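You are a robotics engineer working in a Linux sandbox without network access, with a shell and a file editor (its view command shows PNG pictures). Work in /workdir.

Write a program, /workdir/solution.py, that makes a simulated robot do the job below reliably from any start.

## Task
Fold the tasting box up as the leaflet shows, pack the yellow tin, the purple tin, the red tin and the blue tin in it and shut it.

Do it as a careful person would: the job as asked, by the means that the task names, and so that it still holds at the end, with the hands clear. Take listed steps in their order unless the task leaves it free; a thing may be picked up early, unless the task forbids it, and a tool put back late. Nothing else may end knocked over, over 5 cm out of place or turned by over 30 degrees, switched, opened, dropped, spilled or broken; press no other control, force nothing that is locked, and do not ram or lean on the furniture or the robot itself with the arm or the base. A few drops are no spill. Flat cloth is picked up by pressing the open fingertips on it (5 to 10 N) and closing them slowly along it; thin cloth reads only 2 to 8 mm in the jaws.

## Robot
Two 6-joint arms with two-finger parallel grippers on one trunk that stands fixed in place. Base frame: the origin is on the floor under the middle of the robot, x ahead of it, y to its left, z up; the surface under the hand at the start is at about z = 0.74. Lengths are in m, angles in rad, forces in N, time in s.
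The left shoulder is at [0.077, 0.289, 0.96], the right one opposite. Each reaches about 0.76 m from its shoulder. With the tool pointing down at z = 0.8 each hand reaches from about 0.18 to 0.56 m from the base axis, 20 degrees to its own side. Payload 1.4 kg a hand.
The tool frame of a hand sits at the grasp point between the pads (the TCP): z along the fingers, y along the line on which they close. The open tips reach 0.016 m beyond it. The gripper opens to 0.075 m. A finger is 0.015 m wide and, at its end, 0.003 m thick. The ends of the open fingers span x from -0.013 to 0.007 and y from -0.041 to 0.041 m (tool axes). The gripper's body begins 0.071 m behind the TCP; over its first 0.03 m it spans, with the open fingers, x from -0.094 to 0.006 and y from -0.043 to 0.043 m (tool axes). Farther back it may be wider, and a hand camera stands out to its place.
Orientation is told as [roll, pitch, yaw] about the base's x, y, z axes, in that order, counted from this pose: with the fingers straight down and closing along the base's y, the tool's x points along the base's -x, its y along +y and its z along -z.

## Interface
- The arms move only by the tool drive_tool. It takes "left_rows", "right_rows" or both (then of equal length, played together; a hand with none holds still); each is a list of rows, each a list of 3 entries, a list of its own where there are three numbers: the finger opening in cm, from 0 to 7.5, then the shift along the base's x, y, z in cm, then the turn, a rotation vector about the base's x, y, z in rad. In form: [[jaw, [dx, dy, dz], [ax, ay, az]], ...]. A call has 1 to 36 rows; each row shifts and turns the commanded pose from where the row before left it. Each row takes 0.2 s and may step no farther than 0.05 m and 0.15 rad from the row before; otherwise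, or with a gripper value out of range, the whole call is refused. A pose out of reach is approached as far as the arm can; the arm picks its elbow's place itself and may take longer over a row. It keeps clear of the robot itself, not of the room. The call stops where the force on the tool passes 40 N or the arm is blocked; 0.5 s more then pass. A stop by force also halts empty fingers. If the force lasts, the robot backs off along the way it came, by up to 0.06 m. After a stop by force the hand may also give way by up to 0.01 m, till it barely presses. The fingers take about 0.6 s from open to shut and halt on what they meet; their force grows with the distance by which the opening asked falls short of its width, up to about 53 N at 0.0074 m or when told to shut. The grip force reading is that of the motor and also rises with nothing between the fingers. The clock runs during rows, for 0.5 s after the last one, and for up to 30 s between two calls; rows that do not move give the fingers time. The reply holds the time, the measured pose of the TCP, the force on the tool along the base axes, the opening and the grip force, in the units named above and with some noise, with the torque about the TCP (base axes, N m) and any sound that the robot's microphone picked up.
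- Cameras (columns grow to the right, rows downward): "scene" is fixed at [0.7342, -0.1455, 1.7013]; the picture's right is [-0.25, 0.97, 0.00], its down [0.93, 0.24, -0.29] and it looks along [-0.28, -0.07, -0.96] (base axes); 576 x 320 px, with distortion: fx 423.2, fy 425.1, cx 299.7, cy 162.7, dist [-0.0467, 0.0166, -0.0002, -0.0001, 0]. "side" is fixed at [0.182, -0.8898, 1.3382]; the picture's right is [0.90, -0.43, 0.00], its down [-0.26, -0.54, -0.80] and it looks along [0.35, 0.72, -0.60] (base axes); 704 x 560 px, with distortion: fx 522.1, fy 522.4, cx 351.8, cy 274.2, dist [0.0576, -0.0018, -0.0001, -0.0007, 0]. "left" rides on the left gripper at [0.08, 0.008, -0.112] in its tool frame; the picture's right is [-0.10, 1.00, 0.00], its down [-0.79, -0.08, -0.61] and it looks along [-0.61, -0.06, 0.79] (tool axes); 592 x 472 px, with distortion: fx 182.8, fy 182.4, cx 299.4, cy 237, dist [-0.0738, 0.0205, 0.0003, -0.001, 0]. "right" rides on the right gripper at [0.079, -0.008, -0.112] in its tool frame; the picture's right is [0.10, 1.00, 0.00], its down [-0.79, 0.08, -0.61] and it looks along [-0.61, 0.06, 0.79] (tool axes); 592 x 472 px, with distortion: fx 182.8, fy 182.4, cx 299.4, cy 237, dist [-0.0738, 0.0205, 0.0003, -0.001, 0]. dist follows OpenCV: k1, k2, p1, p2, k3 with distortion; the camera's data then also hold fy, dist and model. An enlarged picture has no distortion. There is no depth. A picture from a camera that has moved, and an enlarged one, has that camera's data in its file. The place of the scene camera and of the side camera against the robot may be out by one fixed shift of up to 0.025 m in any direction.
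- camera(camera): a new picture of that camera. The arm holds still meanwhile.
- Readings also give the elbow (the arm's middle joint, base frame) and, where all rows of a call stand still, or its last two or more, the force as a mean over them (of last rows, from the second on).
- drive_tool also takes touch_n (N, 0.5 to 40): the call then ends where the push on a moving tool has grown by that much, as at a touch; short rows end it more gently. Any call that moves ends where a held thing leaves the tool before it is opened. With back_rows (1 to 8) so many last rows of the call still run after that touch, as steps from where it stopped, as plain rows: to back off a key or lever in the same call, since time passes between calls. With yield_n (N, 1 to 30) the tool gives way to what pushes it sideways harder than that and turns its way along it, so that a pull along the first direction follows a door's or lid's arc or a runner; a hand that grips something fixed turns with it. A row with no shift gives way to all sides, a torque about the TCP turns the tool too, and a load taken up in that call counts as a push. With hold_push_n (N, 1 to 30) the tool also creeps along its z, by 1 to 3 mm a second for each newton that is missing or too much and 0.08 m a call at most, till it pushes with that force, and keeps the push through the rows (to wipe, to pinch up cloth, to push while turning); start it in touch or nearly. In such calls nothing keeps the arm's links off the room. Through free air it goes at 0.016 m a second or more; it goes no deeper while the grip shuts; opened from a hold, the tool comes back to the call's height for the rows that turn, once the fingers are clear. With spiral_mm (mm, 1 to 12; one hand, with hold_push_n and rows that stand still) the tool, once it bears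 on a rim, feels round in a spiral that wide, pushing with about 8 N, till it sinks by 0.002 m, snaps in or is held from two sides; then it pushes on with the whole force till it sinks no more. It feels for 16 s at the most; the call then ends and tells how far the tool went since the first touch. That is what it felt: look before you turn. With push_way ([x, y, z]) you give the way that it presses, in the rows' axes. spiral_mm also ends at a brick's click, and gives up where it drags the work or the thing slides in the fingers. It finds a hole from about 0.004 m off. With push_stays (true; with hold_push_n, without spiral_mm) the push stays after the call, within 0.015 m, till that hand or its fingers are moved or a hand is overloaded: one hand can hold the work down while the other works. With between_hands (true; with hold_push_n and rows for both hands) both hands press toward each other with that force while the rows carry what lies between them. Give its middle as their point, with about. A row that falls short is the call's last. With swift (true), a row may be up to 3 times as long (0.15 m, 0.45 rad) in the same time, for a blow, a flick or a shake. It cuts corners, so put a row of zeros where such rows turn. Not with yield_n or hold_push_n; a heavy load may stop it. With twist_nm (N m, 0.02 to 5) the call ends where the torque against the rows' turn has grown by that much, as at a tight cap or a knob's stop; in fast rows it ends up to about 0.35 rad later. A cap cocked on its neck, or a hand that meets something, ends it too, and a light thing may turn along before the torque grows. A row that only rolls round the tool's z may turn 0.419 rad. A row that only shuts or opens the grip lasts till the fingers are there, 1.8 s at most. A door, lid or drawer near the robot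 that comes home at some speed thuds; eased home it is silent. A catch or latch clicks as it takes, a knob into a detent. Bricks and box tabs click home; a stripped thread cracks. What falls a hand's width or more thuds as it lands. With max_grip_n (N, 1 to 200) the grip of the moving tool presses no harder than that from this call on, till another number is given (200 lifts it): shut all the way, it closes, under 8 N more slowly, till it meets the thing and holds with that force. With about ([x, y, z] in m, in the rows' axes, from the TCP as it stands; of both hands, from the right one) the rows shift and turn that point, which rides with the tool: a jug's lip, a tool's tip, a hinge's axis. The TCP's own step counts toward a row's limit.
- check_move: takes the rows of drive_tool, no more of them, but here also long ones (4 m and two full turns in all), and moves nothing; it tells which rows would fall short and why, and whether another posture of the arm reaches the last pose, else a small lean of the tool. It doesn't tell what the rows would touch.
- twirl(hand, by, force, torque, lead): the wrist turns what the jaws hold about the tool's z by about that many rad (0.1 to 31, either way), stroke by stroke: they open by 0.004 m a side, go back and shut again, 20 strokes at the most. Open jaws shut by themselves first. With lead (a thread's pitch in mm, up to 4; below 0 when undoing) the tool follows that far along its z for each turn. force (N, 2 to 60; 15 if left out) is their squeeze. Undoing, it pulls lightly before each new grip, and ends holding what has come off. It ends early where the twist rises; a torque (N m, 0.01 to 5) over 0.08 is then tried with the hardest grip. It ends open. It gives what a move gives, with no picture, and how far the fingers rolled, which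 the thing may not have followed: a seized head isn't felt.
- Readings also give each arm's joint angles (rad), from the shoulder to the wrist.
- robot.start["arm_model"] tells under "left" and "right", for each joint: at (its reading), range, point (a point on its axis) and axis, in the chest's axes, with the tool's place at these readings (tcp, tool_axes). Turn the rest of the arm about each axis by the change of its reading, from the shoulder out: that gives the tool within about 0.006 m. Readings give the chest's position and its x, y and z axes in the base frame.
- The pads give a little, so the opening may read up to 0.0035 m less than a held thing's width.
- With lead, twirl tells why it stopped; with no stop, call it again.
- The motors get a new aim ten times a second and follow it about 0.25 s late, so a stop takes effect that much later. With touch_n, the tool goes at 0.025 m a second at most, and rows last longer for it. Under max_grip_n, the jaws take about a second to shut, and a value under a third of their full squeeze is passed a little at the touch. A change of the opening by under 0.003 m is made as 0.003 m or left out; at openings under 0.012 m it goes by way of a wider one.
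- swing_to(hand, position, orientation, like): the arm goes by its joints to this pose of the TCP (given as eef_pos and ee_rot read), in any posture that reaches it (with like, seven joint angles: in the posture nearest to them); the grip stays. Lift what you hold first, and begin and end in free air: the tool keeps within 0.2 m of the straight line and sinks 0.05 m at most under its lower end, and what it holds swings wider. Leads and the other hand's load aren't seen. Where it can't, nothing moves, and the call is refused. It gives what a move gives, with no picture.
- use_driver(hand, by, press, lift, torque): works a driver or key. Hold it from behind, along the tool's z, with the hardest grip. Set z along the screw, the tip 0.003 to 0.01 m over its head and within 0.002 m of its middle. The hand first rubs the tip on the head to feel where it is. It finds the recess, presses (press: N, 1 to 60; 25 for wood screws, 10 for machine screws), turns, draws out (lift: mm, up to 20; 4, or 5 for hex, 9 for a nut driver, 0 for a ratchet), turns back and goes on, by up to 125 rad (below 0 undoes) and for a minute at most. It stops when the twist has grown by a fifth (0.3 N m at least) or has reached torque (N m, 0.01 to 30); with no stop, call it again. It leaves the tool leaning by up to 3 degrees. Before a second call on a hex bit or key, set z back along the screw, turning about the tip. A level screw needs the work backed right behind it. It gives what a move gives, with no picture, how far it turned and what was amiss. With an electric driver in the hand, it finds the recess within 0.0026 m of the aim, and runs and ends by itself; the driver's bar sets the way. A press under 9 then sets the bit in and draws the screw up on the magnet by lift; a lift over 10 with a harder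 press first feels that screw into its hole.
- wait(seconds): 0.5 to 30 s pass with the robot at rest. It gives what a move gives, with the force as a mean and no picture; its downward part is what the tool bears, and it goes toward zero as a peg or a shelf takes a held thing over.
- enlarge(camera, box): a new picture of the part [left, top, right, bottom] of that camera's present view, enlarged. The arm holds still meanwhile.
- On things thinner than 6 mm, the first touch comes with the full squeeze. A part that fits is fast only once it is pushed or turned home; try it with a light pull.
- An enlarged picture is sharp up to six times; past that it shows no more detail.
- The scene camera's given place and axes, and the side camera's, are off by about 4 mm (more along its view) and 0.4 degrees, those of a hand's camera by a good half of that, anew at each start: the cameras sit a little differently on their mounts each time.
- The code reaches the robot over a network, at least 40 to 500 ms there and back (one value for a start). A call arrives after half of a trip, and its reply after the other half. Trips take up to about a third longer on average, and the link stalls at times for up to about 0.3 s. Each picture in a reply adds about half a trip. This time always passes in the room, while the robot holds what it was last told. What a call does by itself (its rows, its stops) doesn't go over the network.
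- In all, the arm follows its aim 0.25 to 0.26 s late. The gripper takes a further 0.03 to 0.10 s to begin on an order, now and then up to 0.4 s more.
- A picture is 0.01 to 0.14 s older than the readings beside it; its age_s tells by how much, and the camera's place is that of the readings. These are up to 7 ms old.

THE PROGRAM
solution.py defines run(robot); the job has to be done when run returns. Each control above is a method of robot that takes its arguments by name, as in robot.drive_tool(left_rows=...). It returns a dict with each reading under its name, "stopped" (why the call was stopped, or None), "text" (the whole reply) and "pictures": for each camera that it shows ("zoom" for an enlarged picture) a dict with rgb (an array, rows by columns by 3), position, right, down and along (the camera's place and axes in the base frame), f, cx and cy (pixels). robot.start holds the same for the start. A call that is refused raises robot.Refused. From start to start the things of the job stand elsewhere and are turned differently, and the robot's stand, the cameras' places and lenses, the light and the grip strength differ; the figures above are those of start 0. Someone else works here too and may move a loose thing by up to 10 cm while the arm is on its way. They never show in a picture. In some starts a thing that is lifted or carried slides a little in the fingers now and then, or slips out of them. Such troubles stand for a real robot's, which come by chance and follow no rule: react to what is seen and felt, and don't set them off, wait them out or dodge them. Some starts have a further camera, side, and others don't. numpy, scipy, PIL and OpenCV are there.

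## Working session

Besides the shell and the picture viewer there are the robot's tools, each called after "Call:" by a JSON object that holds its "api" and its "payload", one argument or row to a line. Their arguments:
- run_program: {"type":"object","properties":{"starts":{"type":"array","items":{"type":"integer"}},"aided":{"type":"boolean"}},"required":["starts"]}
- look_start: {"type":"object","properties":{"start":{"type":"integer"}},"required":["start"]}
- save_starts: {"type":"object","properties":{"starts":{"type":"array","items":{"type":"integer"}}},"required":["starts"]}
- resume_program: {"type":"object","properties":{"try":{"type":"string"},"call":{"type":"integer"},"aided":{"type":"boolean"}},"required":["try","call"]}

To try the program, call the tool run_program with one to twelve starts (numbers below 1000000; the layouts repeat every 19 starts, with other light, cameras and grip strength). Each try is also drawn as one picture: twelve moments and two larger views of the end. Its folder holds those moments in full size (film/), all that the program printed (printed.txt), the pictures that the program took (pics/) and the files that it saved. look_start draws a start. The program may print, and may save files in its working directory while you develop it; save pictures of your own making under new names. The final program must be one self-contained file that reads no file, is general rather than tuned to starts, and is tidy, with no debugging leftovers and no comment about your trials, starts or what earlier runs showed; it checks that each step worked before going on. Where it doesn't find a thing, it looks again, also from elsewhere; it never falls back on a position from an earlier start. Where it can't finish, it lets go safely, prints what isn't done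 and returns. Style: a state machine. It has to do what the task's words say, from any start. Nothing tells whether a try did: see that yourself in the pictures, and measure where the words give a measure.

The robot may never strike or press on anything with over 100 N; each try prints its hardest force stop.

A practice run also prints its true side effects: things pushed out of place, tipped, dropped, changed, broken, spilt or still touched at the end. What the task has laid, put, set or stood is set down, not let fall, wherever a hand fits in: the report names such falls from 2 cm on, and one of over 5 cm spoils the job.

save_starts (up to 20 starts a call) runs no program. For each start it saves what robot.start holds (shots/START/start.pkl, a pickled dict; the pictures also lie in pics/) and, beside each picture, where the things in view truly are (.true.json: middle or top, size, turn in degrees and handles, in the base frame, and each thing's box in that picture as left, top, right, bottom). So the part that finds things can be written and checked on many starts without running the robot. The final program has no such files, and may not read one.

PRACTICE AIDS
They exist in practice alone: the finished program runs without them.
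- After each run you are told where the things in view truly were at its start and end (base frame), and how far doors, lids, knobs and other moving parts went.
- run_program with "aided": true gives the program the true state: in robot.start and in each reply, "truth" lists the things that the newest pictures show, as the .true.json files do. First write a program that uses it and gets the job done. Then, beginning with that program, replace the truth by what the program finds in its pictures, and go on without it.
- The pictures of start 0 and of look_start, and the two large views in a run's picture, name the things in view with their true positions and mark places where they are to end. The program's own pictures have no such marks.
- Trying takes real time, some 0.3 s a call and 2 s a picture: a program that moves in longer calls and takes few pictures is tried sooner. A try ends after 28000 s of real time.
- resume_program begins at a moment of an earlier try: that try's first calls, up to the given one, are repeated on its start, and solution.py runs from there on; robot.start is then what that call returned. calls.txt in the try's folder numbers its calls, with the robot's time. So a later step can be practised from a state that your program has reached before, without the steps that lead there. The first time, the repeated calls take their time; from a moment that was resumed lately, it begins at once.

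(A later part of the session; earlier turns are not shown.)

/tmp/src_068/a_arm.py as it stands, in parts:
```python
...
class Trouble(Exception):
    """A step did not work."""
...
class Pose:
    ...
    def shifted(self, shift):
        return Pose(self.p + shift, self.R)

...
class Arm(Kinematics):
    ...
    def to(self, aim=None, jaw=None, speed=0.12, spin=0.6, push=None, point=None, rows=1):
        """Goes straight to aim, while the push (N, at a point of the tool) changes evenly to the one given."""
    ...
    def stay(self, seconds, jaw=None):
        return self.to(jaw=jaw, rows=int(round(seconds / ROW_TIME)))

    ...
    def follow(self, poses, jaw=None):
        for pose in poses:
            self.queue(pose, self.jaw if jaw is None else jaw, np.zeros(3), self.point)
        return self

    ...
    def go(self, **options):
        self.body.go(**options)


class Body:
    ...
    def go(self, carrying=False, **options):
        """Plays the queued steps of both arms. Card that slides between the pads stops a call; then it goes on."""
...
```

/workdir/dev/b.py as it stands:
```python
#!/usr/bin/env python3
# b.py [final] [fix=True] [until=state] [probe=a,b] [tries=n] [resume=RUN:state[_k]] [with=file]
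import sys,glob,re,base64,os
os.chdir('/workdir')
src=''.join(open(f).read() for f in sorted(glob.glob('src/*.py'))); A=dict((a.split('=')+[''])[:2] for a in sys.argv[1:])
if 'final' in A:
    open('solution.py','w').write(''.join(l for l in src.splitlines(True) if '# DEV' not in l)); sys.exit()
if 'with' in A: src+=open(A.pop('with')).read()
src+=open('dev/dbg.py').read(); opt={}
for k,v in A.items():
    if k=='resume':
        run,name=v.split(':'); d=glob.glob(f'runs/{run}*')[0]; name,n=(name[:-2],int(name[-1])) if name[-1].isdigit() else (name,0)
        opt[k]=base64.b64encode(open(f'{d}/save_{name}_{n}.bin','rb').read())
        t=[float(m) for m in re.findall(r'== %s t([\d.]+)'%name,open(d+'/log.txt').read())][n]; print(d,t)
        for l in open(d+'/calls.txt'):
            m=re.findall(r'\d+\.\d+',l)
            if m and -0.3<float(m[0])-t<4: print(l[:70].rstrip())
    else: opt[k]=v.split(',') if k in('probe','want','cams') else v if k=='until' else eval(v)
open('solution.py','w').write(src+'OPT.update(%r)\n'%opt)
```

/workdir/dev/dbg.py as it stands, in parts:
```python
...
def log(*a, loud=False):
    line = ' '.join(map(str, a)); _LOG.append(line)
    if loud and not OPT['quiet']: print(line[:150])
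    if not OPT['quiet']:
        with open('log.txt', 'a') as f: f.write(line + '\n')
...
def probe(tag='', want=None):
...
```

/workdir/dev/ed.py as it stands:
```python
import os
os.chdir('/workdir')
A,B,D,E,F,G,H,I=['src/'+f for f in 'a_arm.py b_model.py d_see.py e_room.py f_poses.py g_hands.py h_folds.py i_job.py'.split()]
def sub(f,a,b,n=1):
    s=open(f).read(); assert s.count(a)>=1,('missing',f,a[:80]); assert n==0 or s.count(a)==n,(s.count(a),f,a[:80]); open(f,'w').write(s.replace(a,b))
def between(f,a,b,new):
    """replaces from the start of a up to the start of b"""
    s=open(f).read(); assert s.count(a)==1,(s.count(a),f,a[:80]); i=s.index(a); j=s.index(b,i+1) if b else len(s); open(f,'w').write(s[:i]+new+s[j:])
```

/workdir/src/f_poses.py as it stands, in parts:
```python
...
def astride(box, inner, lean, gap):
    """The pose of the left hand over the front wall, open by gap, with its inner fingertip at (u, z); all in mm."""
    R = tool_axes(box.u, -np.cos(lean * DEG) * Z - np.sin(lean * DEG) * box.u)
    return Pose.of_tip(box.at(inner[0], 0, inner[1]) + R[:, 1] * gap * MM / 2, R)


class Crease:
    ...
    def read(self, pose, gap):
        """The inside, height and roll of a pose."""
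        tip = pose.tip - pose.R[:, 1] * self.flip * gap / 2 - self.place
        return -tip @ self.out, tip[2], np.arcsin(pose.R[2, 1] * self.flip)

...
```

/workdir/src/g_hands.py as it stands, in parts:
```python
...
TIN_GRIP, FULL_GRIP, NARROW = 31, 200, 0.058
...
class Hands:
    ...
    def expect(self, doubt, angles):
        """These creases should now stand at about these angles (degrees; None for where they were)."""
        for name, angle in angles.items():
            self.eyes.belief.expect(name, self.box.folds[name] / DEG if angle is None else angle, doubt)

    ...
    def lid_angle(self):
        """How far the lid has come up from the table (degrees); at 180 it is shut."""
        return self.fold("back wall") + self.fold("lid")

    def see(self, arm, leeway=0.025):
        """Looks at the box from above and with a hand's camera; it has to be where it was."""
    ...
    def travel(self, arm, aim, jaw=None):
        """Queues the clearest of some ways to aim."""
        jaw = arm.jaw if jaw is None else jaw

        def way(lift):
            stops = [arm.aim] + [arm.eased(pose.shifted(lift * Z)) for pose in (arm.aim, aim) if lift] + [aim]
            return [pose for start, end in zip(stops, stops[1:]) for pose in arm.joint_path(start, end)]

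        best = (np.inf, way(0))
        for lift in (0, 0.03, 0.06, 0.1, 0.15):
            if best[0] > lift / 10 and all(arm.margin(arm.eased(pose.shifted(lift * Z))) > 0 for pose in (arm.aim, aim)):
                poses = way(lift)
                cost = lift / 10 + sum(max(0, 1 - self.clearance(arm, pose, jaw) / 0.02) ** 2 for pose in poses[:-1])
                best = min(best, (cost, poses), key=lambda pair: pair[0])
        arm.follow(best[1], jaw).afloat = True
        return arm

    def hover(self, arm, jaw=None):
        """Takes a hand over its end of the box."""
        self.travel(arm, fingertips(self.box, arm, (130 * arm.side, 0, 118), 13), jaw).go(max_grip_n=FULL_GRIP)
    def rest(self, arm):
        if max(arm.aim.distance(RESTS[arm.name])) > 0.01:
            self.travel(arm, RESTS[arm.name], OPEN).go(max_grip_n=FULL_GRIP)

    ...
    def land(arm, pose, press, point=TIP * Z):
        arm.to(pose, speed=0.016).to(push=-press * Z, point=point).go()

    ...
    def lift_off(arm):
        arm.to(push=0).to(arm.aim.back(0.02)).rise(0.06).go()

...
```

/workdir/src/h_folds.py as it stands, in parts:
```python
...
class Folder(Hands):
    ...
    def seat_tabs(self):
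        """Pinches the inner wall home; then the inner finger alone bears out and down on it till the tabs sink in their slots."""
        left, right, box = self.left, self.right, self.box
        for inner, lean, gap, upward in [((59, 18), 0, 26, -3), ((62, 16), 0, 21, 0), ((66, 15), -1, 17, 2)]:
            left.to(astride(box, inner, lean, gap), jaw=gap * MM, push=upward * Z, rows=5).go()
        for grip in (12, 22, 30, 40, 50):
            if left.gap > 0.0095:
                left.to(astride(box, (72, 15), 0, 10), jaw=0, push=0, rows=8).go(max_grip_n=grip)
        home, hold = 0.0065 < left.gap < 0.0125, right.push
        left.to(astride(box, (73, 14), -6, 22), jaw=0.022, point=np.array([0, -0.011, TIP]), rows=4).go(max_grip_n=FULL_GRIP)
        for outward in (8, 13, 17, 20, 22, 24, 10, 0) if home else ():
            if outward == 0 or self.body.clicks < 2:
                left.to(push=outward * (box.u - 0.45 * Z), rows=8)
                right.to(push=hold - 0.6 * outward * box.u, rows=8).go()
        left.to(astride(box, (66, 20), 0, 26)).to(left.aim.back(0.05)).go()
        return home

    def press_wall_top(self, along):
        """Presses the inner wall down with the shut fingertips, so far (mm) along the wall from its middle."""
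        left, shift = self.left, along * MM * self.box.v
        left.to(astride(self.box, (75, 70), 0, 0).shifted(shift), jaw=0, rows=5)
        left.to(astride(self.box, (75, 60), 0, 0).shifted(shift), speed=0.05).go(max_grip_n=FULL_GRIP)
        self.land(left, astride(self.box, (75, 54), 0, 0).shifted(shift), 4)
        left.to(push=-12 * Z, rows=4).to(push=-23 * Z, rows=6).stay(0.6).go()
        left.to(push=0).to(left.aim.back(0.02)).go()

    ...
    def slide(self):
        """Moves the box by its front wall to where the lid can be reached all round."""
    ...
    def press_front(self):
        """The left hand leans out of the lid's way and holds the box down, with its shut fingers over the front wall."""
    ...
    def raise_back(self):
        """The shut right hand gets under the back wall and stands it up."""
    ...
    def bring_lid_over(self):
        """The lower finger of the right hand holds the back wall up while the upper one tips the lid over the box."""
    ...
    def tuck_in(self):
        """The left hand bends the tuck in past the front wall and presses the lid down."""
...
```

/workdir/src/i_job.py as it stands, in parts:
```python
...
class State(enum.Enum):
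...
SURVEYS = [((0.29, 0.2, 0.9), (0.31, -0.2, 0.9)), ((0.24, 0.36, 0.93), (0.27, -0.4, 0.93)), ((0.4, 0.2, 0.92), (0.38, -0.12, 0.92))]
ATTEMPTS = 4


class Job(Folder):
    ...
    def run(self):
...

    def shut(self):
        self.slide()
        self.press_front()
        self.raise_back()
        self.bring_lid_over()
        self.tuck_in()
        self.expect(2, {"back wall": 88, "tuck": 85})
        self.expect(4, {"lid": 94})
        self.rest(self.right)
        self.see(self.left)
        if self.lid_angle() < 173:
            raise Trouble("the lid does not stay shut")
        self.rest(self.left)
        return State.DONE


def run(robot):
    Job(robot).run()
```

```bash
cd /workdir && for d in runs/073_start* runs/070_start*; do echo $d $(grep 'press_wall_top L' $d/log.txt | grep -e '-23 F' | sed 's/.* at \([^ ]*\) .*/\1/' | tr '\n' ' ') '|' $(grep -A1 'hover<front_wall' $d/log.txt | grep look | sed 's/.*err//' | tr '\n' ' '); done; ls runs/073_start49 | grep -v look | tr '\n' ' '
```

```text
runs/073_start44 75,-1,54 | -5 3 -0 wt=95~1/88 iw=85~1/91
runs/073_start48 77,0,56 | 5 2 -0 wt=95~1/91
runs/073_start49 65,-1,13 | 0 -2 0 wt=95~1/80 iw=85~1/99 rs=100~1/90
runs/073_start50 74,-2,53 | -9 2 0
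runs/073_start51 76,0,55 | 3 -2 -0 rs=104~1/90
runs/073_start52 77,-1,55 | 3 -1 -0
runs/073_start53 62,-3,10 | 12 5 1 wt=95~1/80 iw=85~1/99
runs/073_start54 75,-1,53 | 9 2 -0
runs/073_start55 76,-1,52 | -12 -0 0 wt=95~1/80 iw=85~1/99 rs=101~1/90
runs/073_start56 75,-1,53 | 1 5 0 wt=95~1/83 iw=85~1/96
runs/073_start59 77,0,54 | 6 1 0 wt=95~1/88 iw=85~1/92
runs/073_start60 78,1,56 | 3 -0 -0 wt=95~1/87 iw=85~1/92
runs/070_start38 75,1,55 | -12 -4 -1 wt=95~1/81 iw=85~1/98
runs/070_start39 78,0,56 | 9 -4 -1 wt=95~1/81 iw=85~1/98
runs/070_start40 77,-0,55 76,41,55 74,-39,56 |
runs/070_start41 75,-0,54 | 4 1 -0
runs/070_start42 77,0,58 | 0 -8 -1 wt=95~1/87 iw=85~1/92
runs/070_start43 77,1,55 | -2 -5 -0 wt=95~1/90
runs/070_start44 72,-1,54 71,39,54 68,-40,54 77,0,54 77,41,54 73,-40,54 73,-1,55 74,40,55 70,-40,54 72,-3,55 73,40,55 69,-42,54 |
runs/070_start45 76,-2,54 | -5 2 -0 wt=95~1/91
runs/070_start46 77,1,55 | 0 -2 0 wt=95~1/84 iw=85~1/95 rs=100~1/90
runs/070_start47 76,1,57 | -11 1 -1
calls.txt film film.png log.txt pics printed.txt save_back_ears_0.bin save_bring_lid_over_0.bin save_fold_tuck_0.bin save_fold_wing_0.bin save_fold_wing_1.bin save_front_ears_0.bin save_front_wall_0.bin save_front_wall_1.bin save_left_side_0.bin save_lid_0.bin save_pack_0.bin save_raise_back_0.bin save_raise_lid_0.bin save_right_side_0.bin save_seat_tabs_0.bin save_seat_tabs_1.bin save_shut_0.bin save_survey_0.bin save_tuck_0.bin save_tuck_in_0.bin save_wings_0.bin solution.py 
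```

```bash
cd /workdir && python3 - <<'EOF'
exec(open('/workdir/dev/ed.py').read())
sub(G,'''        arm.follow(best[1], jaw).afloat = True
        return arm
''','''        arm.follow(best[1], jaw).afloat = True
        if arm.astray:
            arm.go(max_grip_n=FULL_GRIP)
        return arm
''')
sub(H,'''        for grip in (12, 22, 30, 40, 50):
            if left.gap > 0.0095:
''','''        for grip in (12, 22, 30, 40, 50):
            if left.gap > 0.0165 and grip > 22:
                left.to(astride(box, (60, 12), 0, 27), jaw=0.027, push=-5 * Z, rows=6).stay(0.4).go()
            if left.gap > 0.0095:
''')
sub(H,'astride(self.box, (75, 70), 0, 0).shifted(shift)','astride(self.box, (76.5, 70), 0, 0).shifted(shift)')
sub(H,'astride(self.box, (75, 60), 0, 0).shifted(shift)','astride(self.box, (76.5, 60), 0, 0).shifted(shift)')
sub(H,'astride(self.box, (75, 54), 0, 0).shifted(shift)','astride(self.box, (76.5, 54), 0, 0).shifted(shift)')
s=open(H).read()
s+='''
    def press_lid(self):
        """The shut left fingertips press the front of the lid down."""
        left = self.left
        self.travel(left, astride(self.box, (55, 110), 0, 0), 0).go(max_grip_n=FULL_GRIP)
        left.to(astride(self.box, (55, 75), 0, 0), speed=0.05)
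        self.land(left, astride(self.box, (55, 52), 0, 0), 10)
        left.stay(2).go()
        self.lift_off(left)
'''
open(H,'w').write(s)
between(I,'    def shut(self):','def run(robot)','''    def lid_is_down(self, least):
        self.expect(2, {"back wall": 88, "tuck": 85})
        self.expect(4, {"lid": 94})
        self.see(self.left)
        return self.lid_angle() > least

    def shut(self):
        if self.lid_angle() < AJAR:
            self.slide()
            self.press_front()
            self.raise_back()
            self.bring_lid_over()
            self.tuck_in()
        self.rest(self.right)
        if not self.lid_is_down(173):
            if self.lid_angle() > AJAR:
                self.press_lid()
            if not self.lid_is_down(168):
                raise Trouble("the lid does not stay shut")
        self.rest(self.left)
        return State.DONE


''')
sub(I,'ATTEMPTS = 4\n','ATTEMPTS = 4\nAJAR = 163\n')
EOF
python3 dev/b.py tries=3 until=pack resume=073_start49:seat_tabs_0
```

```text
runs/073_start49 395.6
182 395.6 s drive_tool
183 397.2 s drive_tool
184 398.8 s drive_tool
```

```bash
cd /workdir && sed -n '120,200p' dev/dbg.py
```

```text
    def near(p):
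        t = min(T, key=lambda t: np.linalg.norm((p - t['centre'])[:2])); return 'err %.0f %.0f z%.3f tilt %.0f' % (*((p - t['centre'])[:2] * 1000), t['centre'][2], t['tilt'])
    if colours: log('  tins%d' % self.count, *['%s %s' % (c[0], '%.3f %.3f %s;' % (*out[c][:2], near(out[c]) if T else '') if c in out else '-;') for c in colours])
    return out
Eyes.spot_tins = _loud_spot
class _Halt(BaseException): pass
def _wrap_state(name):
    f = getattr(Job, name)
    def _state(self):
        if OPT['until'] == name or OPT['tries'] is not None and sum(self.failures.values()) > OPT['tries']: raise _Halt
        if not OPT['quiet']: open('save_%s_%d.bin' % (name, self.failures[self.state]), 'wb').write(freeze(self))
        log('== %s t%.1f cpu %.0f' % (name, self.body.reading['t'], time.process_time()))
        try: return f(self)
        except Exception as e:
            if not isinstance(e, Trouble): log('CRASH', traceback.format_exc()[-900:]); log('CRASH', repr(e), loud=True)
            log('TROUBLE %s t%.0f %s: %s' % (name, self.body.reading['t'], [fr.name for fr in traceback.extract_tb(e.__traceback__) if fr.name[0] != '_'][-3:], e), loud=True); raise
    setattr(Job, name, _state)
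for _s in list(State)[:-1]: _wrap_state(_s.name.lower())
def _mark(name):
    f = getattr(Job, name); n = [0]
    def _marked(self, *a, **k):
        if not any(arm.steps for arm in self.body.arms):
            open('save_%s_%d.bin' % (name, n[0]), 'wb').write(freeze(self)); n[0] += 1; log('== %s t%.1f' % (name, self.body.reading['t']))
        return f(self, *a, **k)
    setattr(Job, name, _marked)
def run(robot):
    for name in () if OPT['quiet'] else ('seat_tabs', 'roll_front', 'raise_lid', 'fold_wing', 'fold_tuck', 'raise_back', 'bring_lid_over', 'tuck_in'): _mark(name)
    job = J[0] = thaw(base64.b64decode(OPT['resume']), robot) if OPT['resume'] else Job(robot); t0 = time.time()
    if OPT['resume']: job.failures = dict.fromkeys(State, 0)
    try: globals().get('experiment', Job.run)(job)
    except _Halt: pass
    log('END %s t%.0f real %.0f cpu %.0f looks %d' % (job.state.name, job.body.reading['t'], time.time() - t0, time.process_time(), getattr(job.eyes, "count", 0)), loud=True)
```

```bash
cd /workdir && cat > dev/x_seat.py <<'EOF'

def experiment(job):
    log('home', job.seat_tabs(), 'clicks', job.body.clicks, loud=True)
    job.press_wall_top(0)
    probe('', ['fw', 'wt', 'iw'])
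EOF
python3 dev/b.py tries=3 resume=073_start49:seat_tabs_0 with=dev/x_seat.py probe=seat_tabs want=fw,wt,iw,ls,rs cams=scene,left
```

```text
runs/073_start49 395.6
182 395.6 s drive_tool
183 397.2 s drive_tool
184 398.8 s drive_tool
```

Call:
{"api": "resume_program", "payload": {
  "try": "073_start49",
  "call": 182,
  "aided": true
}}

```text
start 49: the program ran to its end; ended at 437 s after 35 calls; force stops 0; side effects: tasting box is still touched; picture: runs/074_start49/film.png
truly, at the start (base frame, m): tasting box middle [0.383, 0.035, 0.741], turned -145.0 degrees; tin middle [0.298, 0.361, 0.756], turned 149.0 degrees; tasting box inside top [0.384, 0.034, 0.743], turned -145.0 degrees; tin middle [0.373, 0.318, 0.756], turned -4.0 degrees; tin middle [0.58, 0.211, 0.756], turned 4.0 degrees; tin middle [0.441, 0.394, 0.756], turned -117.0 degrees; tasting box right side middle [0.295, -0.025, 0.741], turned to -0.0 degrees (shut 90.0, open 0.0); tasting box right front ear middle [0.234, 0.064, 0.741], turned to -0.0 degrees (shut 90.0, open 0.0); tasting box front wall middle [0.322, 0.123, 0.741], turned to -0.0 degrees (shut 90.0, open 0.0); tasting box wall top middle [0.306, 0.147, 0.741], turned to -0.0 degrees (shut 90.0, open 0.0); tasting box right back ear middle [0.355, -0.112, 0.741], turned to 0.0 degrees (shut 90.0, open 0.0); tasting box inner wall middle [0.29, 0.17, 0.741], turned to 0.0 degrees (shut 90.0, open 0.0); tasting box back wall middle [0.443, -0.052, 0.741], turned to -0.0 degrees (shut 90.0, open 0.0); tasting box left side middle [0.471, 0.096, 0.741], turned to -0.0 degrees (shut 90.0, open 0.0); tasting box left front ear middle [0.41, 0.184, 0.741], turned to -0.0 degrees (shut 90.0, open 0.0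); tasting box right lid wing middle [0.424, -0.193, 0.741], turned to 0.0 degrees (shut 90.0, open 0.0)
truly, at the end (base frame, m): tasting box middle [0.366, -0.084, 0.741], turned 179.0 degrees; tin middle [0.298, 0.361, 0.756], turned 149.0 degrees; tasting box inside top [0.366, -0.086, 0.743], turned 179.0 degrees; tin middle [0.373, 0.318, 0.756], turned -4.0 degrees; tin middle [0.58, 0.211, 0.756], turned 4.0 degrees; tin middle [0.441, 0.394, 0.756], turned -117.0 degrees; tasting box wall top middle [0.368, -0.006, 0.791], turned to 91.8 degrees (shut 90.0, open 0.0); tasting box front wall middle [0.368, -0.002, 0.767], turned to 89.4 degrees (shut 90.0, open 0.0); tasting box inner wall middle [0.368, -0.009, 0.767], turned to 87.4 degrees (shut 90.0, open 0.0); tasting box right back ear middle [0.31, -0.164, 0.766], turned to 84.3 degrees (shut 90.0, open 0.0); tasting box back wall middle [0.363, -0.191, 0.741], turned to 0.0 degrees (shut 90.0, open 0.0); tasting box right front ear middle [0.316, -0.004, 0.766], turned to 89.6 degrees (shut 90.0, open 0.0); tasting box left front ear middle [0.42, -0.007, 0.766], turned to 89.6 degrees (shut 90.0, open 0.0); tasting box right side middle [0.285, -0.082, 0.767], turned to 90.3 degrees (shut 90.0, open 0.0); tasting box left back ear middle [0.417, -0.166, 0.766], turned to 84.0 degrees (shut 90.0, open 0.0); tasting box left side middle [0.447, -0.086, 0.767], turned to 90.1 degrees (shut 90.0, open 0.0)
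truly, parts that move: tasting box right side turns from 90 (shut) to 0 (open) degrees: -0 at the start, -0 to 159.2 on the way, 90.3 at the end; tasting box right front ear turns from 90 (shut) to 0 (open) degrees: -0 at the start, -72.3 to 146.2 on the way, 89.6 at the end; tasting box front wall turns from 90 (shut) to 0 (open) degrees: -0 at the start, -0.1 to 90.5 on the way, 89.4 at the end; tasting box wall top turns from 90 (shut) to 0 (open) degrees: -0 at the start, -0 to 97.9 on the way, 91.8 at the end; tasting box right back ear turns from 90 (shut) to 0 (open) degrees: 0 at the start, -72.3 to 146.2 on the way, 84.3 at the end; tasting box inner wall turns from 90 (shut) to 0 (open) degrees: 0 at the start, 0 to 109.8 on the way, 87.4 at the end; tasting box back wall turns from 90 (shut) to 0 (open) degrees: -0 at the start, -0.4 to -0 on the way, 0 at the end; tasting box left side turns from 90 (shut) to 0 (open) degrees: -0 at the start, -0 to 159.9 on the way, 90.1 at the end
home True clicks 2
END FRONT_WALL t437 real 64 cpu 1 looks 56
```

```bash
cd /workdir && cut -c1-150 runs/074_start49/log.txt | head -50
```

```text
== seat_tabs t395.6
 397 seat_tabs L g26.0/2 at 69,1,22 P 0,0,-3 F 1,1,4 off -3,1,4
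      true  iw=54.1 fw=90.5 wt=97.8 rs=90.3 ls=90.1 tab u 50.60 z 5.47 [0.366, -0.084] tilt 0
 399 seat_tabs L g22.1/6 at 70,1,22 P 0,0,0 F -1,-2,2 off -2,1,6
      true  iw=61.8 fw=89.7 wt=96.4 rs=90.3 ls=90.1 tab u 55.69 z 3.69 [0.366, -0.084] tilt 0
 401 seat_tabs L g20.7/25 at 71,1,22 P 0,0,2 F 2,3,0 off -4,1,7
      true  iw=67.9 fw=90.2 wt=91.6 rs=90.3 ls=90.1 tab u 56.70 z 3.64 [0.366, -0.084] tilt 0
 403 seat_tabs L g20.4/9 at 72,0,23 P 0,0,0 F -2,-3,2 off -5,0,8
      true  iw=68.3 fw=89.0 wt=92.4 rs=90.3 ls=90.1 tab u 57.75 z 3.68 [0.366, -0.084] tilt 0
 406 seat_tabs L g19.3/19 at 72,1,22 P 0,0,0 F 2,0,2 off -5,1,7
      true  iw=73.3 fw=89.2 wt=88.8 rs=90.3 ls=90.1 tab u 58.92 z 3.62 [0.366, -0.084] tilt 0
 408 seat_tabs L g27.4/1 at 70,1,6 P 0,0,-5 F 2,3,1 off -3,1,-6
      true  iw=64.8 fw=88.8 wt=94.8 rs=90.3 ls=90.1 tab u 56.86 z 3.82 [0.366, -0.084] tilt 0
 410 seat_tabs L g8.7/34 at 77,1,8 P 0,0,0 F -1,-2,-3 off 0,1,-7
      true  fw=90.0 iw=109.8 wt=70.4 rs=90.3 ls=90.1 tab u 75.08 z 3.05 [0.366, -0.084] tilt 0
 412 seat_tabs L g21.6/0 at 82,-0,17 P 0,0,0 F 2,2,1 off -2,-0,2
      true  fw=89.8 iw=108.7 wt=69.6 rs=90.3 ls=90.1 tab u 73.44 z 3.19 [0.366, -0.084] tilt 0
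 415 seat_tabs L g22.4/4 at 83,-3,17 P 8,0,-4 F -9,-2,3 off -1,-3,2 R g0.0/38 at -31,17,1 P -5,-0,-25 F 5,1,25 off -2,2,-2
      true  fw=89.8 iw=108.8 wt=69.6 rs=90.3 ls=90.1 tab u 73.53 z 3.19 [0.366, -0.084] tilt 0
 417 seat_tabs L g22.7/6 at 83,-3,16 P 13,0,-6 F -10,2,6 off -1,-3,1 R g0.0/38 at -31,18,1 P -8,-0,-25 F 6,1,24 off -2,3,-2
      true  fw=89.8 iw=109.0 wt=69.5 rs=90.3 ls=90.1 tab u 73.62 z 3.20 [0.366, -0.084] tilt 0
 419 seat_tabs L g23.0/8 at 84,-3,15 P 17,0,-8 F -18,-2,7 off 0,-3,-1 R g0.0/39 at -31,17,1 P -10,-0,-25 F 10,-0,26 off -2,2,-2
      true  fw=89.7 iw=104.0 wt=76.4 rs=90.3 ls=90.1 tab u 75.06 z 2.38 [0.366, -0.084] tilt 0
 422 seat_tabs L g23.5/9 at 85,-3,14 P 20,0,-9 F -20,0,7 off 1,-3,-1 R g0.0/38 at -31,17,1 P -12,-0,-25 F 12,1,26 off -1,2,-2
      true  fw=89.7 iw=101.1 wt=79.3 rs=90.3 ls=90.1 tab u 74.98 z 2.04 [0.366, -0.084] tilt 0
   * t424 heard: click, click
 424 seat_tabs L g23.5/11 at 85,-3,14 P 22,0,-10 F -22,-1,9 off 1,-3,-2 R g0.0/38 at -31,17,1 P -13,-0,-25 F 15,0,25 off -1,2,-2
      true  fw=89.6 iw=100.2 wt=80.2 rs=90.3 ls=90.1 tab u 74.96 z 1.94 [0.366, -0.084] tilt 0
 427 seat_tabs L g21.6/0 at 81,0,16 P 0,0,0 F -0,-0,1 off -3,0,1 R g0.0/38 at -31,15,2 P 0,0,-25 F 1,-0,22 off -1,-0,-1
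      true  fw=89.5 iw=98.8 wt=80.2 rs=90.3 ls=90.1 tab u 73.72 z 1.97 [0.366, -0.084] tilt 0
 428 seat_tabs L g21.6/0 at 80,2,64 P 0,0,0 F 2,2,-0 off 1,2,-6
      true  wt=80.2 iw=98.8 fw=89.5 rs=90.3 ls=90.1 tab u 73.72 z 1.97 [0.366, -0.084] tilt 0
home True clicks 2
 431 press_wall_top L g0.0/41 at 75,-0,64 P 0,0,0 F -1,-1,1 off -1,-0,4
 432 land<press_wall_top L g0.0/40 at 77,1,56 P 0,0,-4 F -1,-1,5 off 1,1,2
 435 press_wall_top L g0.0/41 at 76,2,55 P 0,0,-23 F 0,1,24 off -0,2,1
 437 press_wall_top L g0.0/40 at 79,4,67 P 0,0,0 F 1,2,-1 off 2,4,-7
      true  wt=91.8 fw=89.4 iw=87.4 tab u 73.78 z 0.57 [0.366, -0.084] tilt 0
END FRONT_WALL t437 real 64 cpu 1 looks 56
```

```bash
cd /workdir && grep -n -B12 -A3 '== shut' runs/073_start59/log.txt | tail -20 | cut -c1-170; python3 dev/b.py tries=3 resume=073_start59:shut_1
```

```text
419- 973 press_front L g0.0/40 at 86,2,87 P 0,0,0 F -1,5,-0 off 1,2,2
420-  look132 zl q0.81 0.400 0.068 78 err 4 1 0 bw=85~2/? l=85~2/95 t=111~4/85 rw=84~2/89 lw=83~2/89
421- 981 press_front L g0.0/40 at 61,-0,51 P -5,-0,-25 F 5,1,27 off -2,-0,9
--
441-1013 bring_lid_over L g0.0/40 at 53,-0,49 P -12,-0,-25 F 8,-2,23 off -10,-0,7 R g70.6/2 at -50,3,61 P 7,0,-2 F -6,1,0 off 5,3,2
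442-1015 bring_lid_over L g0.0/40 at 53,-0,50 P -4,-0,-25 F 2,-0,24 off -10,-0,8 R g70.3/0 at -58,6,54 P 2,0,-2 F 1,-1,2 off 1,6,-6
443-== tuck_in t1014.7
444-1018 tuck_in L g59.9/0 at 132,1,102 P 0,0,0 F -1,2,-0 off -1,1,-4
445-  look134 zl q0.81 0.402 0.076 79 err 4 0 1 bw=87~1/88 l=82~2/95 t=77~1/83 rbe=85~1/89 rw=83~1/88 lbe=85~1/89
446-TROUBLE shut t1018 ['shut', 'tuck_in']: the lid did not come over
447-1023 let_go R g75.0/0 at -99,6,102 P 0,0,0 F 1,0,-1 off 2,0,-1
448-1027 rest<let_go R g75.0/0 at -525,-0,162 P 0,0,0 F -0,-2,0 off 1,1,-2
449-1028 let_go L g71.9/0 at 126,-1,101 P 0,0,0 F 1,0,0 off 1,-0,0
450-1030 rest<let_go L g74.9/0 at 193,175,165 P 0,0,0 F -1,2,0 off -1,2,1
451-  look136 s q0.91 0.401 0.077 78 err 3 1 0 bw=84~5/? l=88~6/95 t=98~11/83 rbe=85~1/89 rw=83~11/88 lw=84~5/?
452-  look137 zlr q0.73 0.403 0.076 79 err 5 -0 1 bw=84~5/? l=86~5/95 t=97~9/83 rbe=85~1/89 rw=63~5/88 lw=111~11/89
453:== shut t1030.5 cpu 125
454-1043 press_front L g0.0/36 at 85,0,86 P 0,0,0 F -1,5,1 off 0,0,1
455-  look140 zl q0.80 0.401 0.077 79 err 3 1 1 bw=84~2/? l=84~2/95 t=110~3/83 rw=91~2/88 lw=112~10/89
456-1050 press_front L g0.0/37 at 61,0,49 P -5,0,-25 F 3,1,27 off -2,0,7
runs/073_start59 960.4
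441 960.4 s swing_to
442 960.5 s camera
443 962.6 s enlarge
444 962.8 s camera
445 963.0 s camera
```

```bash
cd /workdir && cat > dev/x_lid.py <<'EOF'

def experiment(job):
    log('angle', job.lid_angle(), loud=True)
    log('down', job.lid_is_down(173), job.lid_angle(), loud=True)
    job.press_lid()
    log('down', job.lid_is_down(168), job.lid_angle(), loud=True)
    job.run()
EOF
python3 dev/b.py tries=3 resume=073_start59:shut_1 with=dev/x_lid.py >/dev/null; sed -n '440,448p' runs/073_start59/calls.txt | cut -c1-80
```

```text
440 959.6 s drive_tool
441 960.4 s swing_to
442 960.5 s camera
443 962.6 s enlarge
444 962.8 s camera
445 963.0 s camera
446 973.1 s drive_tool
447 973.2 s enlarge
448 973.4 s camera
```

Call:
{"api": "resume_program", "payload": {
  "try": "073_start59",
  "call": 445,
  "aided": true
}}

```text
start 59: the program ran to its end; ended at 989 s after 13 calls; force stops 0; side effects: none; picture: runs/075_start59/film.png
truly, at the start (base frame, m): tasting box middle [0.26, -0.112, 0.741], turned 168.0 degrees; tin middle [0.197, 0.199, 0.756], turned 34.0 degrees; tasting box inside top [0.259, -0.114, 0.743], turned 168.0 degrees; tin middle [0.385, 0.149, 0.756], turned 64.0 degrees; tin middle [0.493, 0.134, 0.756], turned -61.0 degrees; tin middle [0.192, 0.298, 0.756], turned -169.0 degrees; tasting box front wall middle [0.282, -0.008, 0.741], turned to -0.0 degrees (shut 90.0, open 0.0); tasting box wall top middle [0.288, 0.02, 0.741], turned to -0.0 degrees (shut 90.0, open 0.0); tasting box inner wall middle [0.294, 0.047, 0.741], turned to -0.0 degrees (shut 90.0, open 0.0); tasting box right front ear middle [0.178, 0.015, 0.741], turned to -0.0 degrees (shut 90.0, open 0.0); tasting box right side middle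 [0.155, -0.09, 0.741], turned to -0.0 degrees (shut 90.0, open 0.0); tasting box left front ear middle [0.386, -0.03, 0.741], turned to -0.0 degrees (shut 90.0, open 0.0); tasting box left side middle [0.364, -0.135, 0.741], turned to -0.0 degrees (shut 90.0, open 0.0); tasting box back wall middle [0.237, -0.217, 0.741], turned to -0.0 degrees (shut 90.0, open 0.0); tasting box right back ear middle [0.133, -0.194, 0.741], turned to 0.0 degrees (shut 90.0, open 0.0); tasting box left back ear middle [0.341, -0.239, 0.741], turned to 0.0 degrees (shut 90.0, open 0.0)
truly, at the end (base frame, m): tasting box middle [0.396, 0.067, 0.741], turned 168.0 degrees; tin middle [0.42, 0.032, 0.759], turned -41.0 degrees; tasting box inside top [0.396, 0.065, 0.743], turned 168.0 degrees; tin middle [0.358, 0.045, 0.759], turned 90.0 degrees; tin middle [0.432, 0.087, 0.759], turned -167.0 degrees; tin middle [0.368, 0.103, 0.759], turned 177.0 degrees; tasting box right front ear middle [0.361, 0.154, 0.767], turned to 89.6 degrees (shut 90.0, open 0.0); tasting box wall top middle [0.412, 0.144, 0.791], turned to 93.0 degrees (shut 90.0, open 0.0); tasting box front wall middle [0.413, 0.147, 0.767], turned to 89.4 degrees (shut 90.0, open 0.0); tasting box inner wall middle [0.412, 0.14, 0.766], turned to 86.2 degrees (shut 90.0, open 0.0); tasting box right side middle [0.316, 0.084, 0.767], turned to 89.8 degrees (shut 90.0, open 0.0); tasting box lid flap middle [0.411, 0.135, 0.764], turned to 84.8 degrees (shut 90.0, open 0.0); tasting box right lid wing middle [0.319, 0.078, 0.769], turned to 88.6 degrees (shut 90.0, open 0.0); tasting box left front ear middle [0.464, 0.132, 0.767], turned to 89.6 degrees (shut 90.0, open 0.0); tasting box lid middle [0.395, 0.06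, 0.788], turned to 94.9 degrees (shut 90.0, open 0.0); tasting box right back ear middle [0.327, 0.001, 0.767], turned to 89.4 degrees (shut 90.0, open 0.0)
truly, parts that move: tasting box front wall turns from 90 (shut) to 0 (open) degrees: -0 at the start, -0 to 90.6 on the way, 89.4 at the end; tasting box wall top turns from 90 (shut) to 0 (open) degrees: -0 at the start, -0 to 97.4 on the way, 93 at the end; tasting box inner wall turns from 90 (shut) to 0 (open) degrees: -0 at the start, -0 to 109.7 on the way, 86.2 at the end; tasting box right front ear turns from 90 (shut) to 0 (open) degrees: -0 at the start, -69 to 151.7 on the way, 89.6 at the end; tasting box right side turns from 90 (shut) to 0 (open) degrees: -0 at the start, -0 to 158.3 on the way, 89.8 at the end; tasting box left front ear turns from 90 (shut) to 0 (open) degrees: -0 at the start, -75.4 to 141.6 on the way, 89.6 at the end; tasting box left side turns from 90 (shut) to 0 (open) degrees: -0 at the start, -0 to 160 on the way, 89.8 at the end; tasting box back wall turns from 90 (shut) to 0 (open) degrees: -0 at the start, -0.4 to 90.5 on the way, 87.6 at the end
angle 171.02420257279107
down True 179.82170589470104
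down True 177.10821373553563
The box is folded, packed and shut.
END DONE t989 real 28 cpu 12 looks 138
```

```bash
cd /workdir && python3 dev/b.py final && python3 -m py_compile solution.py && wc solution.py && grep -n -i 'debug\|# DEV\|truth\|pickle\|open(' solution.py; python3 -m pyflakes solution.py 2>&1 | head; mkdir -p dev/keep && cp solution.py dev/keep/final_a.py
```

```text
  2344  14677 121708 solution.py
python3.13: No module named pyflakes
```

Call:
{"api": "run_program", "payload": {
  "starts": [100,101,102,103,104,105,106,107,108,109,110,111]
}}

```text
start 100: the program ran to its end; ended at 805 s after 366 calls; force stops 0; side effects: none; picture: runs/076_start100/film.png
truly, at the start (base frame, m): tasting box middle [0.287, -0.148, 0.741], turned -161.0 degrees; tin middle [0.266, 0.261, 0.756], turned 94.0 degrees; tasting box inside top [0.287, -0.15, 0.743], turned -161.0 degrees; tin middle [0.338, 0.161, 0.756], turned -172.0 degrees; tin middle [0.351, 0.291, 0.756], turned -144.0 degrees; tin middle [0.393, 0.062, 0.756], turned 39.0 degrees; tasting box left front ear middle [0.352, -0.012, 0.741], turned to -0.0 degrees (shut 90.0, open 0.0); tasting box left side middle [0.388, -0.114, 0.741], turned to -0.0 degrees (shut 90.0, open 0.0); tasting box front wall middle [0.252, -0.047, 0.741], turned to -0.0 degrees (shut 90.0, open 0.0); tasting box wall top middle [0.243, -0.021, 0.741], turned to -0.0 degrees (shut 90.0, open 0.0); tasting box inner wall middle [0.234, 0.006, 0.741], turned to 0.0 degrees (shut 90.0, open 0.0); tasting box left back ear middle [0.422, -0.214, 0.741], turned to 0.0 degrees (shut 90.0, open 0.0); tasting box back wall middle [0.322, -0.249, 0.741], turned to -0.0 degrees (shut 90.0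, open 0.0); tasting box right front ear middle [0.151, -0.081, 0.741], turned to -0.0 degrees (shut 90.0, open 0.0); tasting box right side middle [0.186, -0.183, 0.741], turned to -0.0 degrees (shut 90.0, open 0.0); tasting box right back ear middle [0.221, -0.283, 0.741], turned to 0.0 degrees (shut 90.0, open 0.0)
truly, at the end (base frame, m): tasting box middle [0.392, 0.083, 0.741], turned 173.0 degrees; tin middle [0.421, 0.047, 0.759], turned 108.0 degrees; tasting box inside top [0.392, 0.082, 0.743], turned 173.0 degrees; tin middle [0.36, 0.057, 0.759], turned -137.0 degrees; tin middle [0.364, 0.114, 0.759], turned 68.0 degrees; tasting box right front ear middle [0.35, 0.168, 0.767], turned to 89.6 degrees (shut 90.0, open 0.0); tasting box wall top middle [0.402, 0.161, 0.791], turned to 93.3 degrees (shut 90.0, open 0.0); tasting box front wall middle [0.402, 0.165, 0.767], turned to 89.4 degrees (shut 90.0, open 0.0); tasting box inner wall middle [0.401, 0.158, 0.766], turned to 85.9 degrees (shut 90.0, open 0.0); tasting box lid flap middle [0.401, 0.153, 0.764], turned to 84.8 degrees (shut 90.0, open 0.0); tasting box right side middle [0.311, 0.094, 0.767], turned to 89.8 degrees (shut 90.0, open 0.0); tasting box right lid wing middle [0.314, 0.088, 0.769], turned to 87.9 degrees (shut 90.0, open 0.0); tasting box left front ear middle [0.454, 0.155, 0.767], turned to 89.6 degrees (shut 90.0, open 0.0); tasting box lid middle [0.391, 0.076, 0.788], turned to 94.9 degrees (shut 90.0, open 0.0); tasting box right back ear middle [0.329, 0.012, 0.767], turned to 89.4 degrees (shut 90.0, open 0.0); tasting box left lid wing middle [0.468, 0.069, 0.769], turned to 89.4 degrees (shut 90.0, open 0.0)
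truly, parts that move: tasting box left front ear turns from 90 (shut) to 0 (open) degrees: -0 at the start, -29.1 to 143.4 on the way, 89.6 at the end; tasting box left side turns from 90 (shut) to 0 (open) degrees: -0 at the start, -0 to 148.1 on the way, 89.7 at the end; tasting box front wall turns from 90 (shut) to 0 (open) degrees: -0 at the start, -0.1 to 90.6 on the way, 89.4 at the end; tasting box wall top turns from 90 (shut) to 0 (open) degrees: -0 at the start, -0 to 94 on the way, 93.3 at the end; tasting box inner wall turns from 90 (shut) to 0 (open) degrees: 0 at the start, -0.4 to 110.1 on the way, 85.9 at the end; tasting box left back ear turns from 90 (shut) to 0 (open) degrees: 0 at the start, -33.5 to 145.9 on the way, 89.4 at the end; tasting box back wall turns from 90 (shut) to 0 (open) degrees: -0 at the start, -0 to 90.5 on the way, 87.6 at the end; tasting box right front ear turns from 90 (shut) to 0 (open) degrees: -0 at the start, -69.9 to 146.1 on the way, 89.6 at the end
The box is folded, packed and shut.

start 101: the program ran to its end; ended at 841 s after 379 calls; force stops 0; side effects: none; picture: runs/076_start101/film.png
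truly, at the start (base frame, m): tasting box middle [0.491, -0.192, 0.741], turned 174.0 degrees; tin middle [0.417, 0.178, 0.756], turned -164.0 degrees; tasting box inside top [0.491, -0.194, 0.743], turned 174.0 degrees; tin middle [0.601, 0.094, 0.756], turned -10.0 degrees; tin middle [0.538, 0.246, 0.756], turned -106.0 degrees; tin middle [0.446, 0.102, 0.756], turned -104.0 degrees; tasting box right front ear middle [0.396, -0.075, 0.741], turned to -0.0 degrees (shut 90.0, open 0.0); tasting box right side middle [0.385, -0.181, 0.741], turned to -0.0 degrees (shut 90.0, open 0.0); tasting box front wall middle [0.502, -0.086, 0.741], turned to -0.0 degrees (shut 90.0, open 0.0); tasting box wall top middle [0.505, -0.058, 0.741], turned to -0.0 degrees (shut 90.0, open 0.0); tasting box inner wall middle [0.508, -0.03, 0.741], turned to 0.0 degrees (shut 90.0, open 0.0); tasting box right back ear middle [0.374, -0.287, 0.741], turned to 0.0 degrees (shut 90.0, open 0.0); tasting box back wall middle [0.48, -0.299, 0.741], turned to -0.0 degrees (shut 90.0, open 0.0); tasting box right lid wing middle [0.374, -0.393, 0.741], turned to 0.0 degrees (shut 90.0, open 0.0); tasting box left front ear middle [0.608, -0.096, 0.741], turned to -0.0 degrees (shut 90.0, open 0.0); tasting box left side middle [0.597, -0.203, 0.741], turned to -0.0 degrees (shut 90.0, open 0.0)
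truly, at the end (base frame, m): tasting box middle [0.398, 0.092, 0.741], turned 172.0 degrees; tin middle [0.422, 0.056, 0.759], turned 178.0 degrees; tasting box inside top [0.398, 0.091, 0.743], turned 172.0 degrees; tin middle [0.362, 0.064, 0.759], turned -81.0 degrees; tin middle [0.435, 0.116, 0.759], turned 179.0 degrees; tin middle [0.372, 0.124, 0.759], turned -135.0 degrees; tasting box right front ear middle [0.357, 0.177, 0.767], turned to 89.6 degrees (shut 90.0, open 0.0); tasting box wall top middle [0.409, 0.17, 0.791], turned to 92.7 degrees (shut 90.0, open 0.0); tasting box front wall middle [0.41, 0.173, 0.767], turned to 89.4 degrees (shut 90.0, open 0.0); tasting box inner wall middle [0.409, 0.166, 0.767], turned to 86.5 degrees (shut 90.0, open 0.0); tasting box lid flap middle [0.408, 0.162, 0.764], turned to 84.8 degrees (shut 90.0, open 0.0); tasting box right side middle [0.317, 0.104, 0.767], turned to 89.8 degrees (shut 90.0, open 0.0); tasting box right lid wing middle [0.32, 0.099, 0.769], turned to 88.1 degrees (shut 90.0, open 0.0); tasting box left front ear middle [0.461, 0.162, 0.767], turned to 89.6 degrees (shut 90.0, open 0.0); tasting box lid middle [0.397, 0.085, 0.788], turned to 94.9 degrees (shut 90.0, open 0.0); tasting box right back ear middle [0.333, 0.022, 0.767], turned to 89.4 degrees (shut 90.0, open 0.0)
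truly, parts that move: tasting box right front ear turns from 90 (shut) to 0 (open) degrees: -0 at the start, -75.3 to 145.8 on the way, 89.6 at the end; tasting box right side turns from 90 (shut) to 0 (open) degrees: -0 at the start, -0 to 160 on the way, 89.8 at the end; tasting box front wall turns from 90 (shut) to 0 (open) degrees: -0 at the start, -0 to 90.6 on the way, 89.4 at the end; tasting box wall top turns from 90 (shut) to 0 (open) degrees: -0 at the start, -0.1 to 96.3 on the way, 92.7 at the end; tasting box inner wall turns from 90 (shut) to 0 (open) degrees: 0 at the start, 0 to 110.1 on the way, 86.5 at the end; tasting box right back ear turns from 90 (shut) to 0 (open) degrees: 0 at the start, -75.2 to 145.4 on the way, 89.4 at the end; tasting box back wall turns from 90 (shut) to 0 (open) degrees: -0 at the start, -0.1 to 90.5 on the way, 87.6 at the end; tasting box right lid wing turns from 90 (shut) to 0 (open) degrees: 0 at the start, 0 to 153.8 on the way, 88.1 at the end
The box is folded, packed and shut.

start 102: the program ran to its end; ended at 806 s after 384 calls; force stops 0; side effects: none; picture: runs/076_start102/film.png
truly, at the start (base frame, m): tasting box middle [0.398, -0.071, 0.741], turned 160.0 degrees; tin middle [0.63, 0.222, 0.756], turned 114.0 degrees; tasting box inside top [0.397, -0.072, 0.743], turned 160.0 degrees; tin middle [0.432, 0.213, 0.756], turned -101.0 degrees; tin middle [0.398, 0.382, 0.756], turned 32.0 degrees; tin middle [0.54, 0.317, 0.756], turned -172.0 degrees; tasting box right side middle [0.297, -0.034, 0.741], turned to -0.0 degrees (shut 90.0, open 0.0); tasting box right back ear middle [0.261, -0.134, 0.741], turned to 0.0 degrees (shut 90.0, open 0.0); tasting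 box right front ear middle [0.334, 0.067, 0.741], turned to -0.0 degrees (shut 90.0, open 0.0); tasting box back wall middle [0.361, -0.171, 0.741], turned to -0.0 degrees (shut 90.0, open 0.0); tasting box front wall middle [0.434, 0.03, 0.741], turned to -0.0 degrees (shut 90.0, open 0.0); tasting box wall top middle [0.444, 0.056, 0.741], turned to -0.0 degrees (shut 90.0, open 0.0); tasting box right lid wing middle [0.235, -0.237, 0.741], turned to 0.0 degrees (shut 90.0, open 0.0); tasting box inner wall middle [0.453, 0.083, 0.741], turned to -0.0 degrees (shut 90.0, open 0.0); tasting box left side middle [0.498, -0.107, 0.741], turned to -0.0 degrees (shut 90.0, open 0.0); tasting box lid middle [0.327, -0.267, 0.741], turned to -0.0 degrees (shut 90.0, open 0.0)
truly, at the end (base frame, m): tasting box middle [0.409, 0.066, 0.741], turned 169.0 degrees; tin middle [0.435, 0.028, 0.759], turned 74.0 degrees; tasting box inside top [0.409, 0.065, 0.743], turned 169.0 degrees; tin middle [0.371, 0.042, 0.759], turned -85.0 degrees; tin middle [0.443, 0.091, 0.759], turned -125.0 degrees; tin middle [0.382, 0.102, 0.759], turned 128.0 degrees; tasting box right front ear middle [0.372, 0.153, 0.767], turned to 89.6 degrees (shut 90.0, open 0.0); tasting box wall top middle [0.424, 0.144, 0.791], turned to 92.8 degrees (shut 90.0, open 0.0); tasting box front wall middle [0.425, 0.147, 0.767], turned to 89.4 degrees (shut 90.0, open 0.0); tasting box inner wall middle [0.423, 0.14, 0.766], turned to 86.3 degrees (shut 90.0, open 0.0); tasting box lid flap middle [0.422, 0.135, 0.764], turned to 84.8 degrees (shut 90.0, open 0.0); tasting box right side middle [0.329, 0.082, 0.767], turned to 89.8 degrees (shut 90.0, open 0.0); tasting box right lid wing middle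 [0.332, 0.076, 0.769], turned to 88.3 degrees (shut 90.0, open 0.0); tasting box left front ear middle [0.475, 0.134, 0.767], turned to 89.6 degrees (shut 90.0, open 0.0); tasting box lid middle [0.408, 0.059, 0.788], turned to 94.9 degrees (shut 90.0, open 0.0); tasting box right back ear middle [0.342, -0.001, 0.767], turned to 89.4 degrees (shut 90.0, open 0.0)
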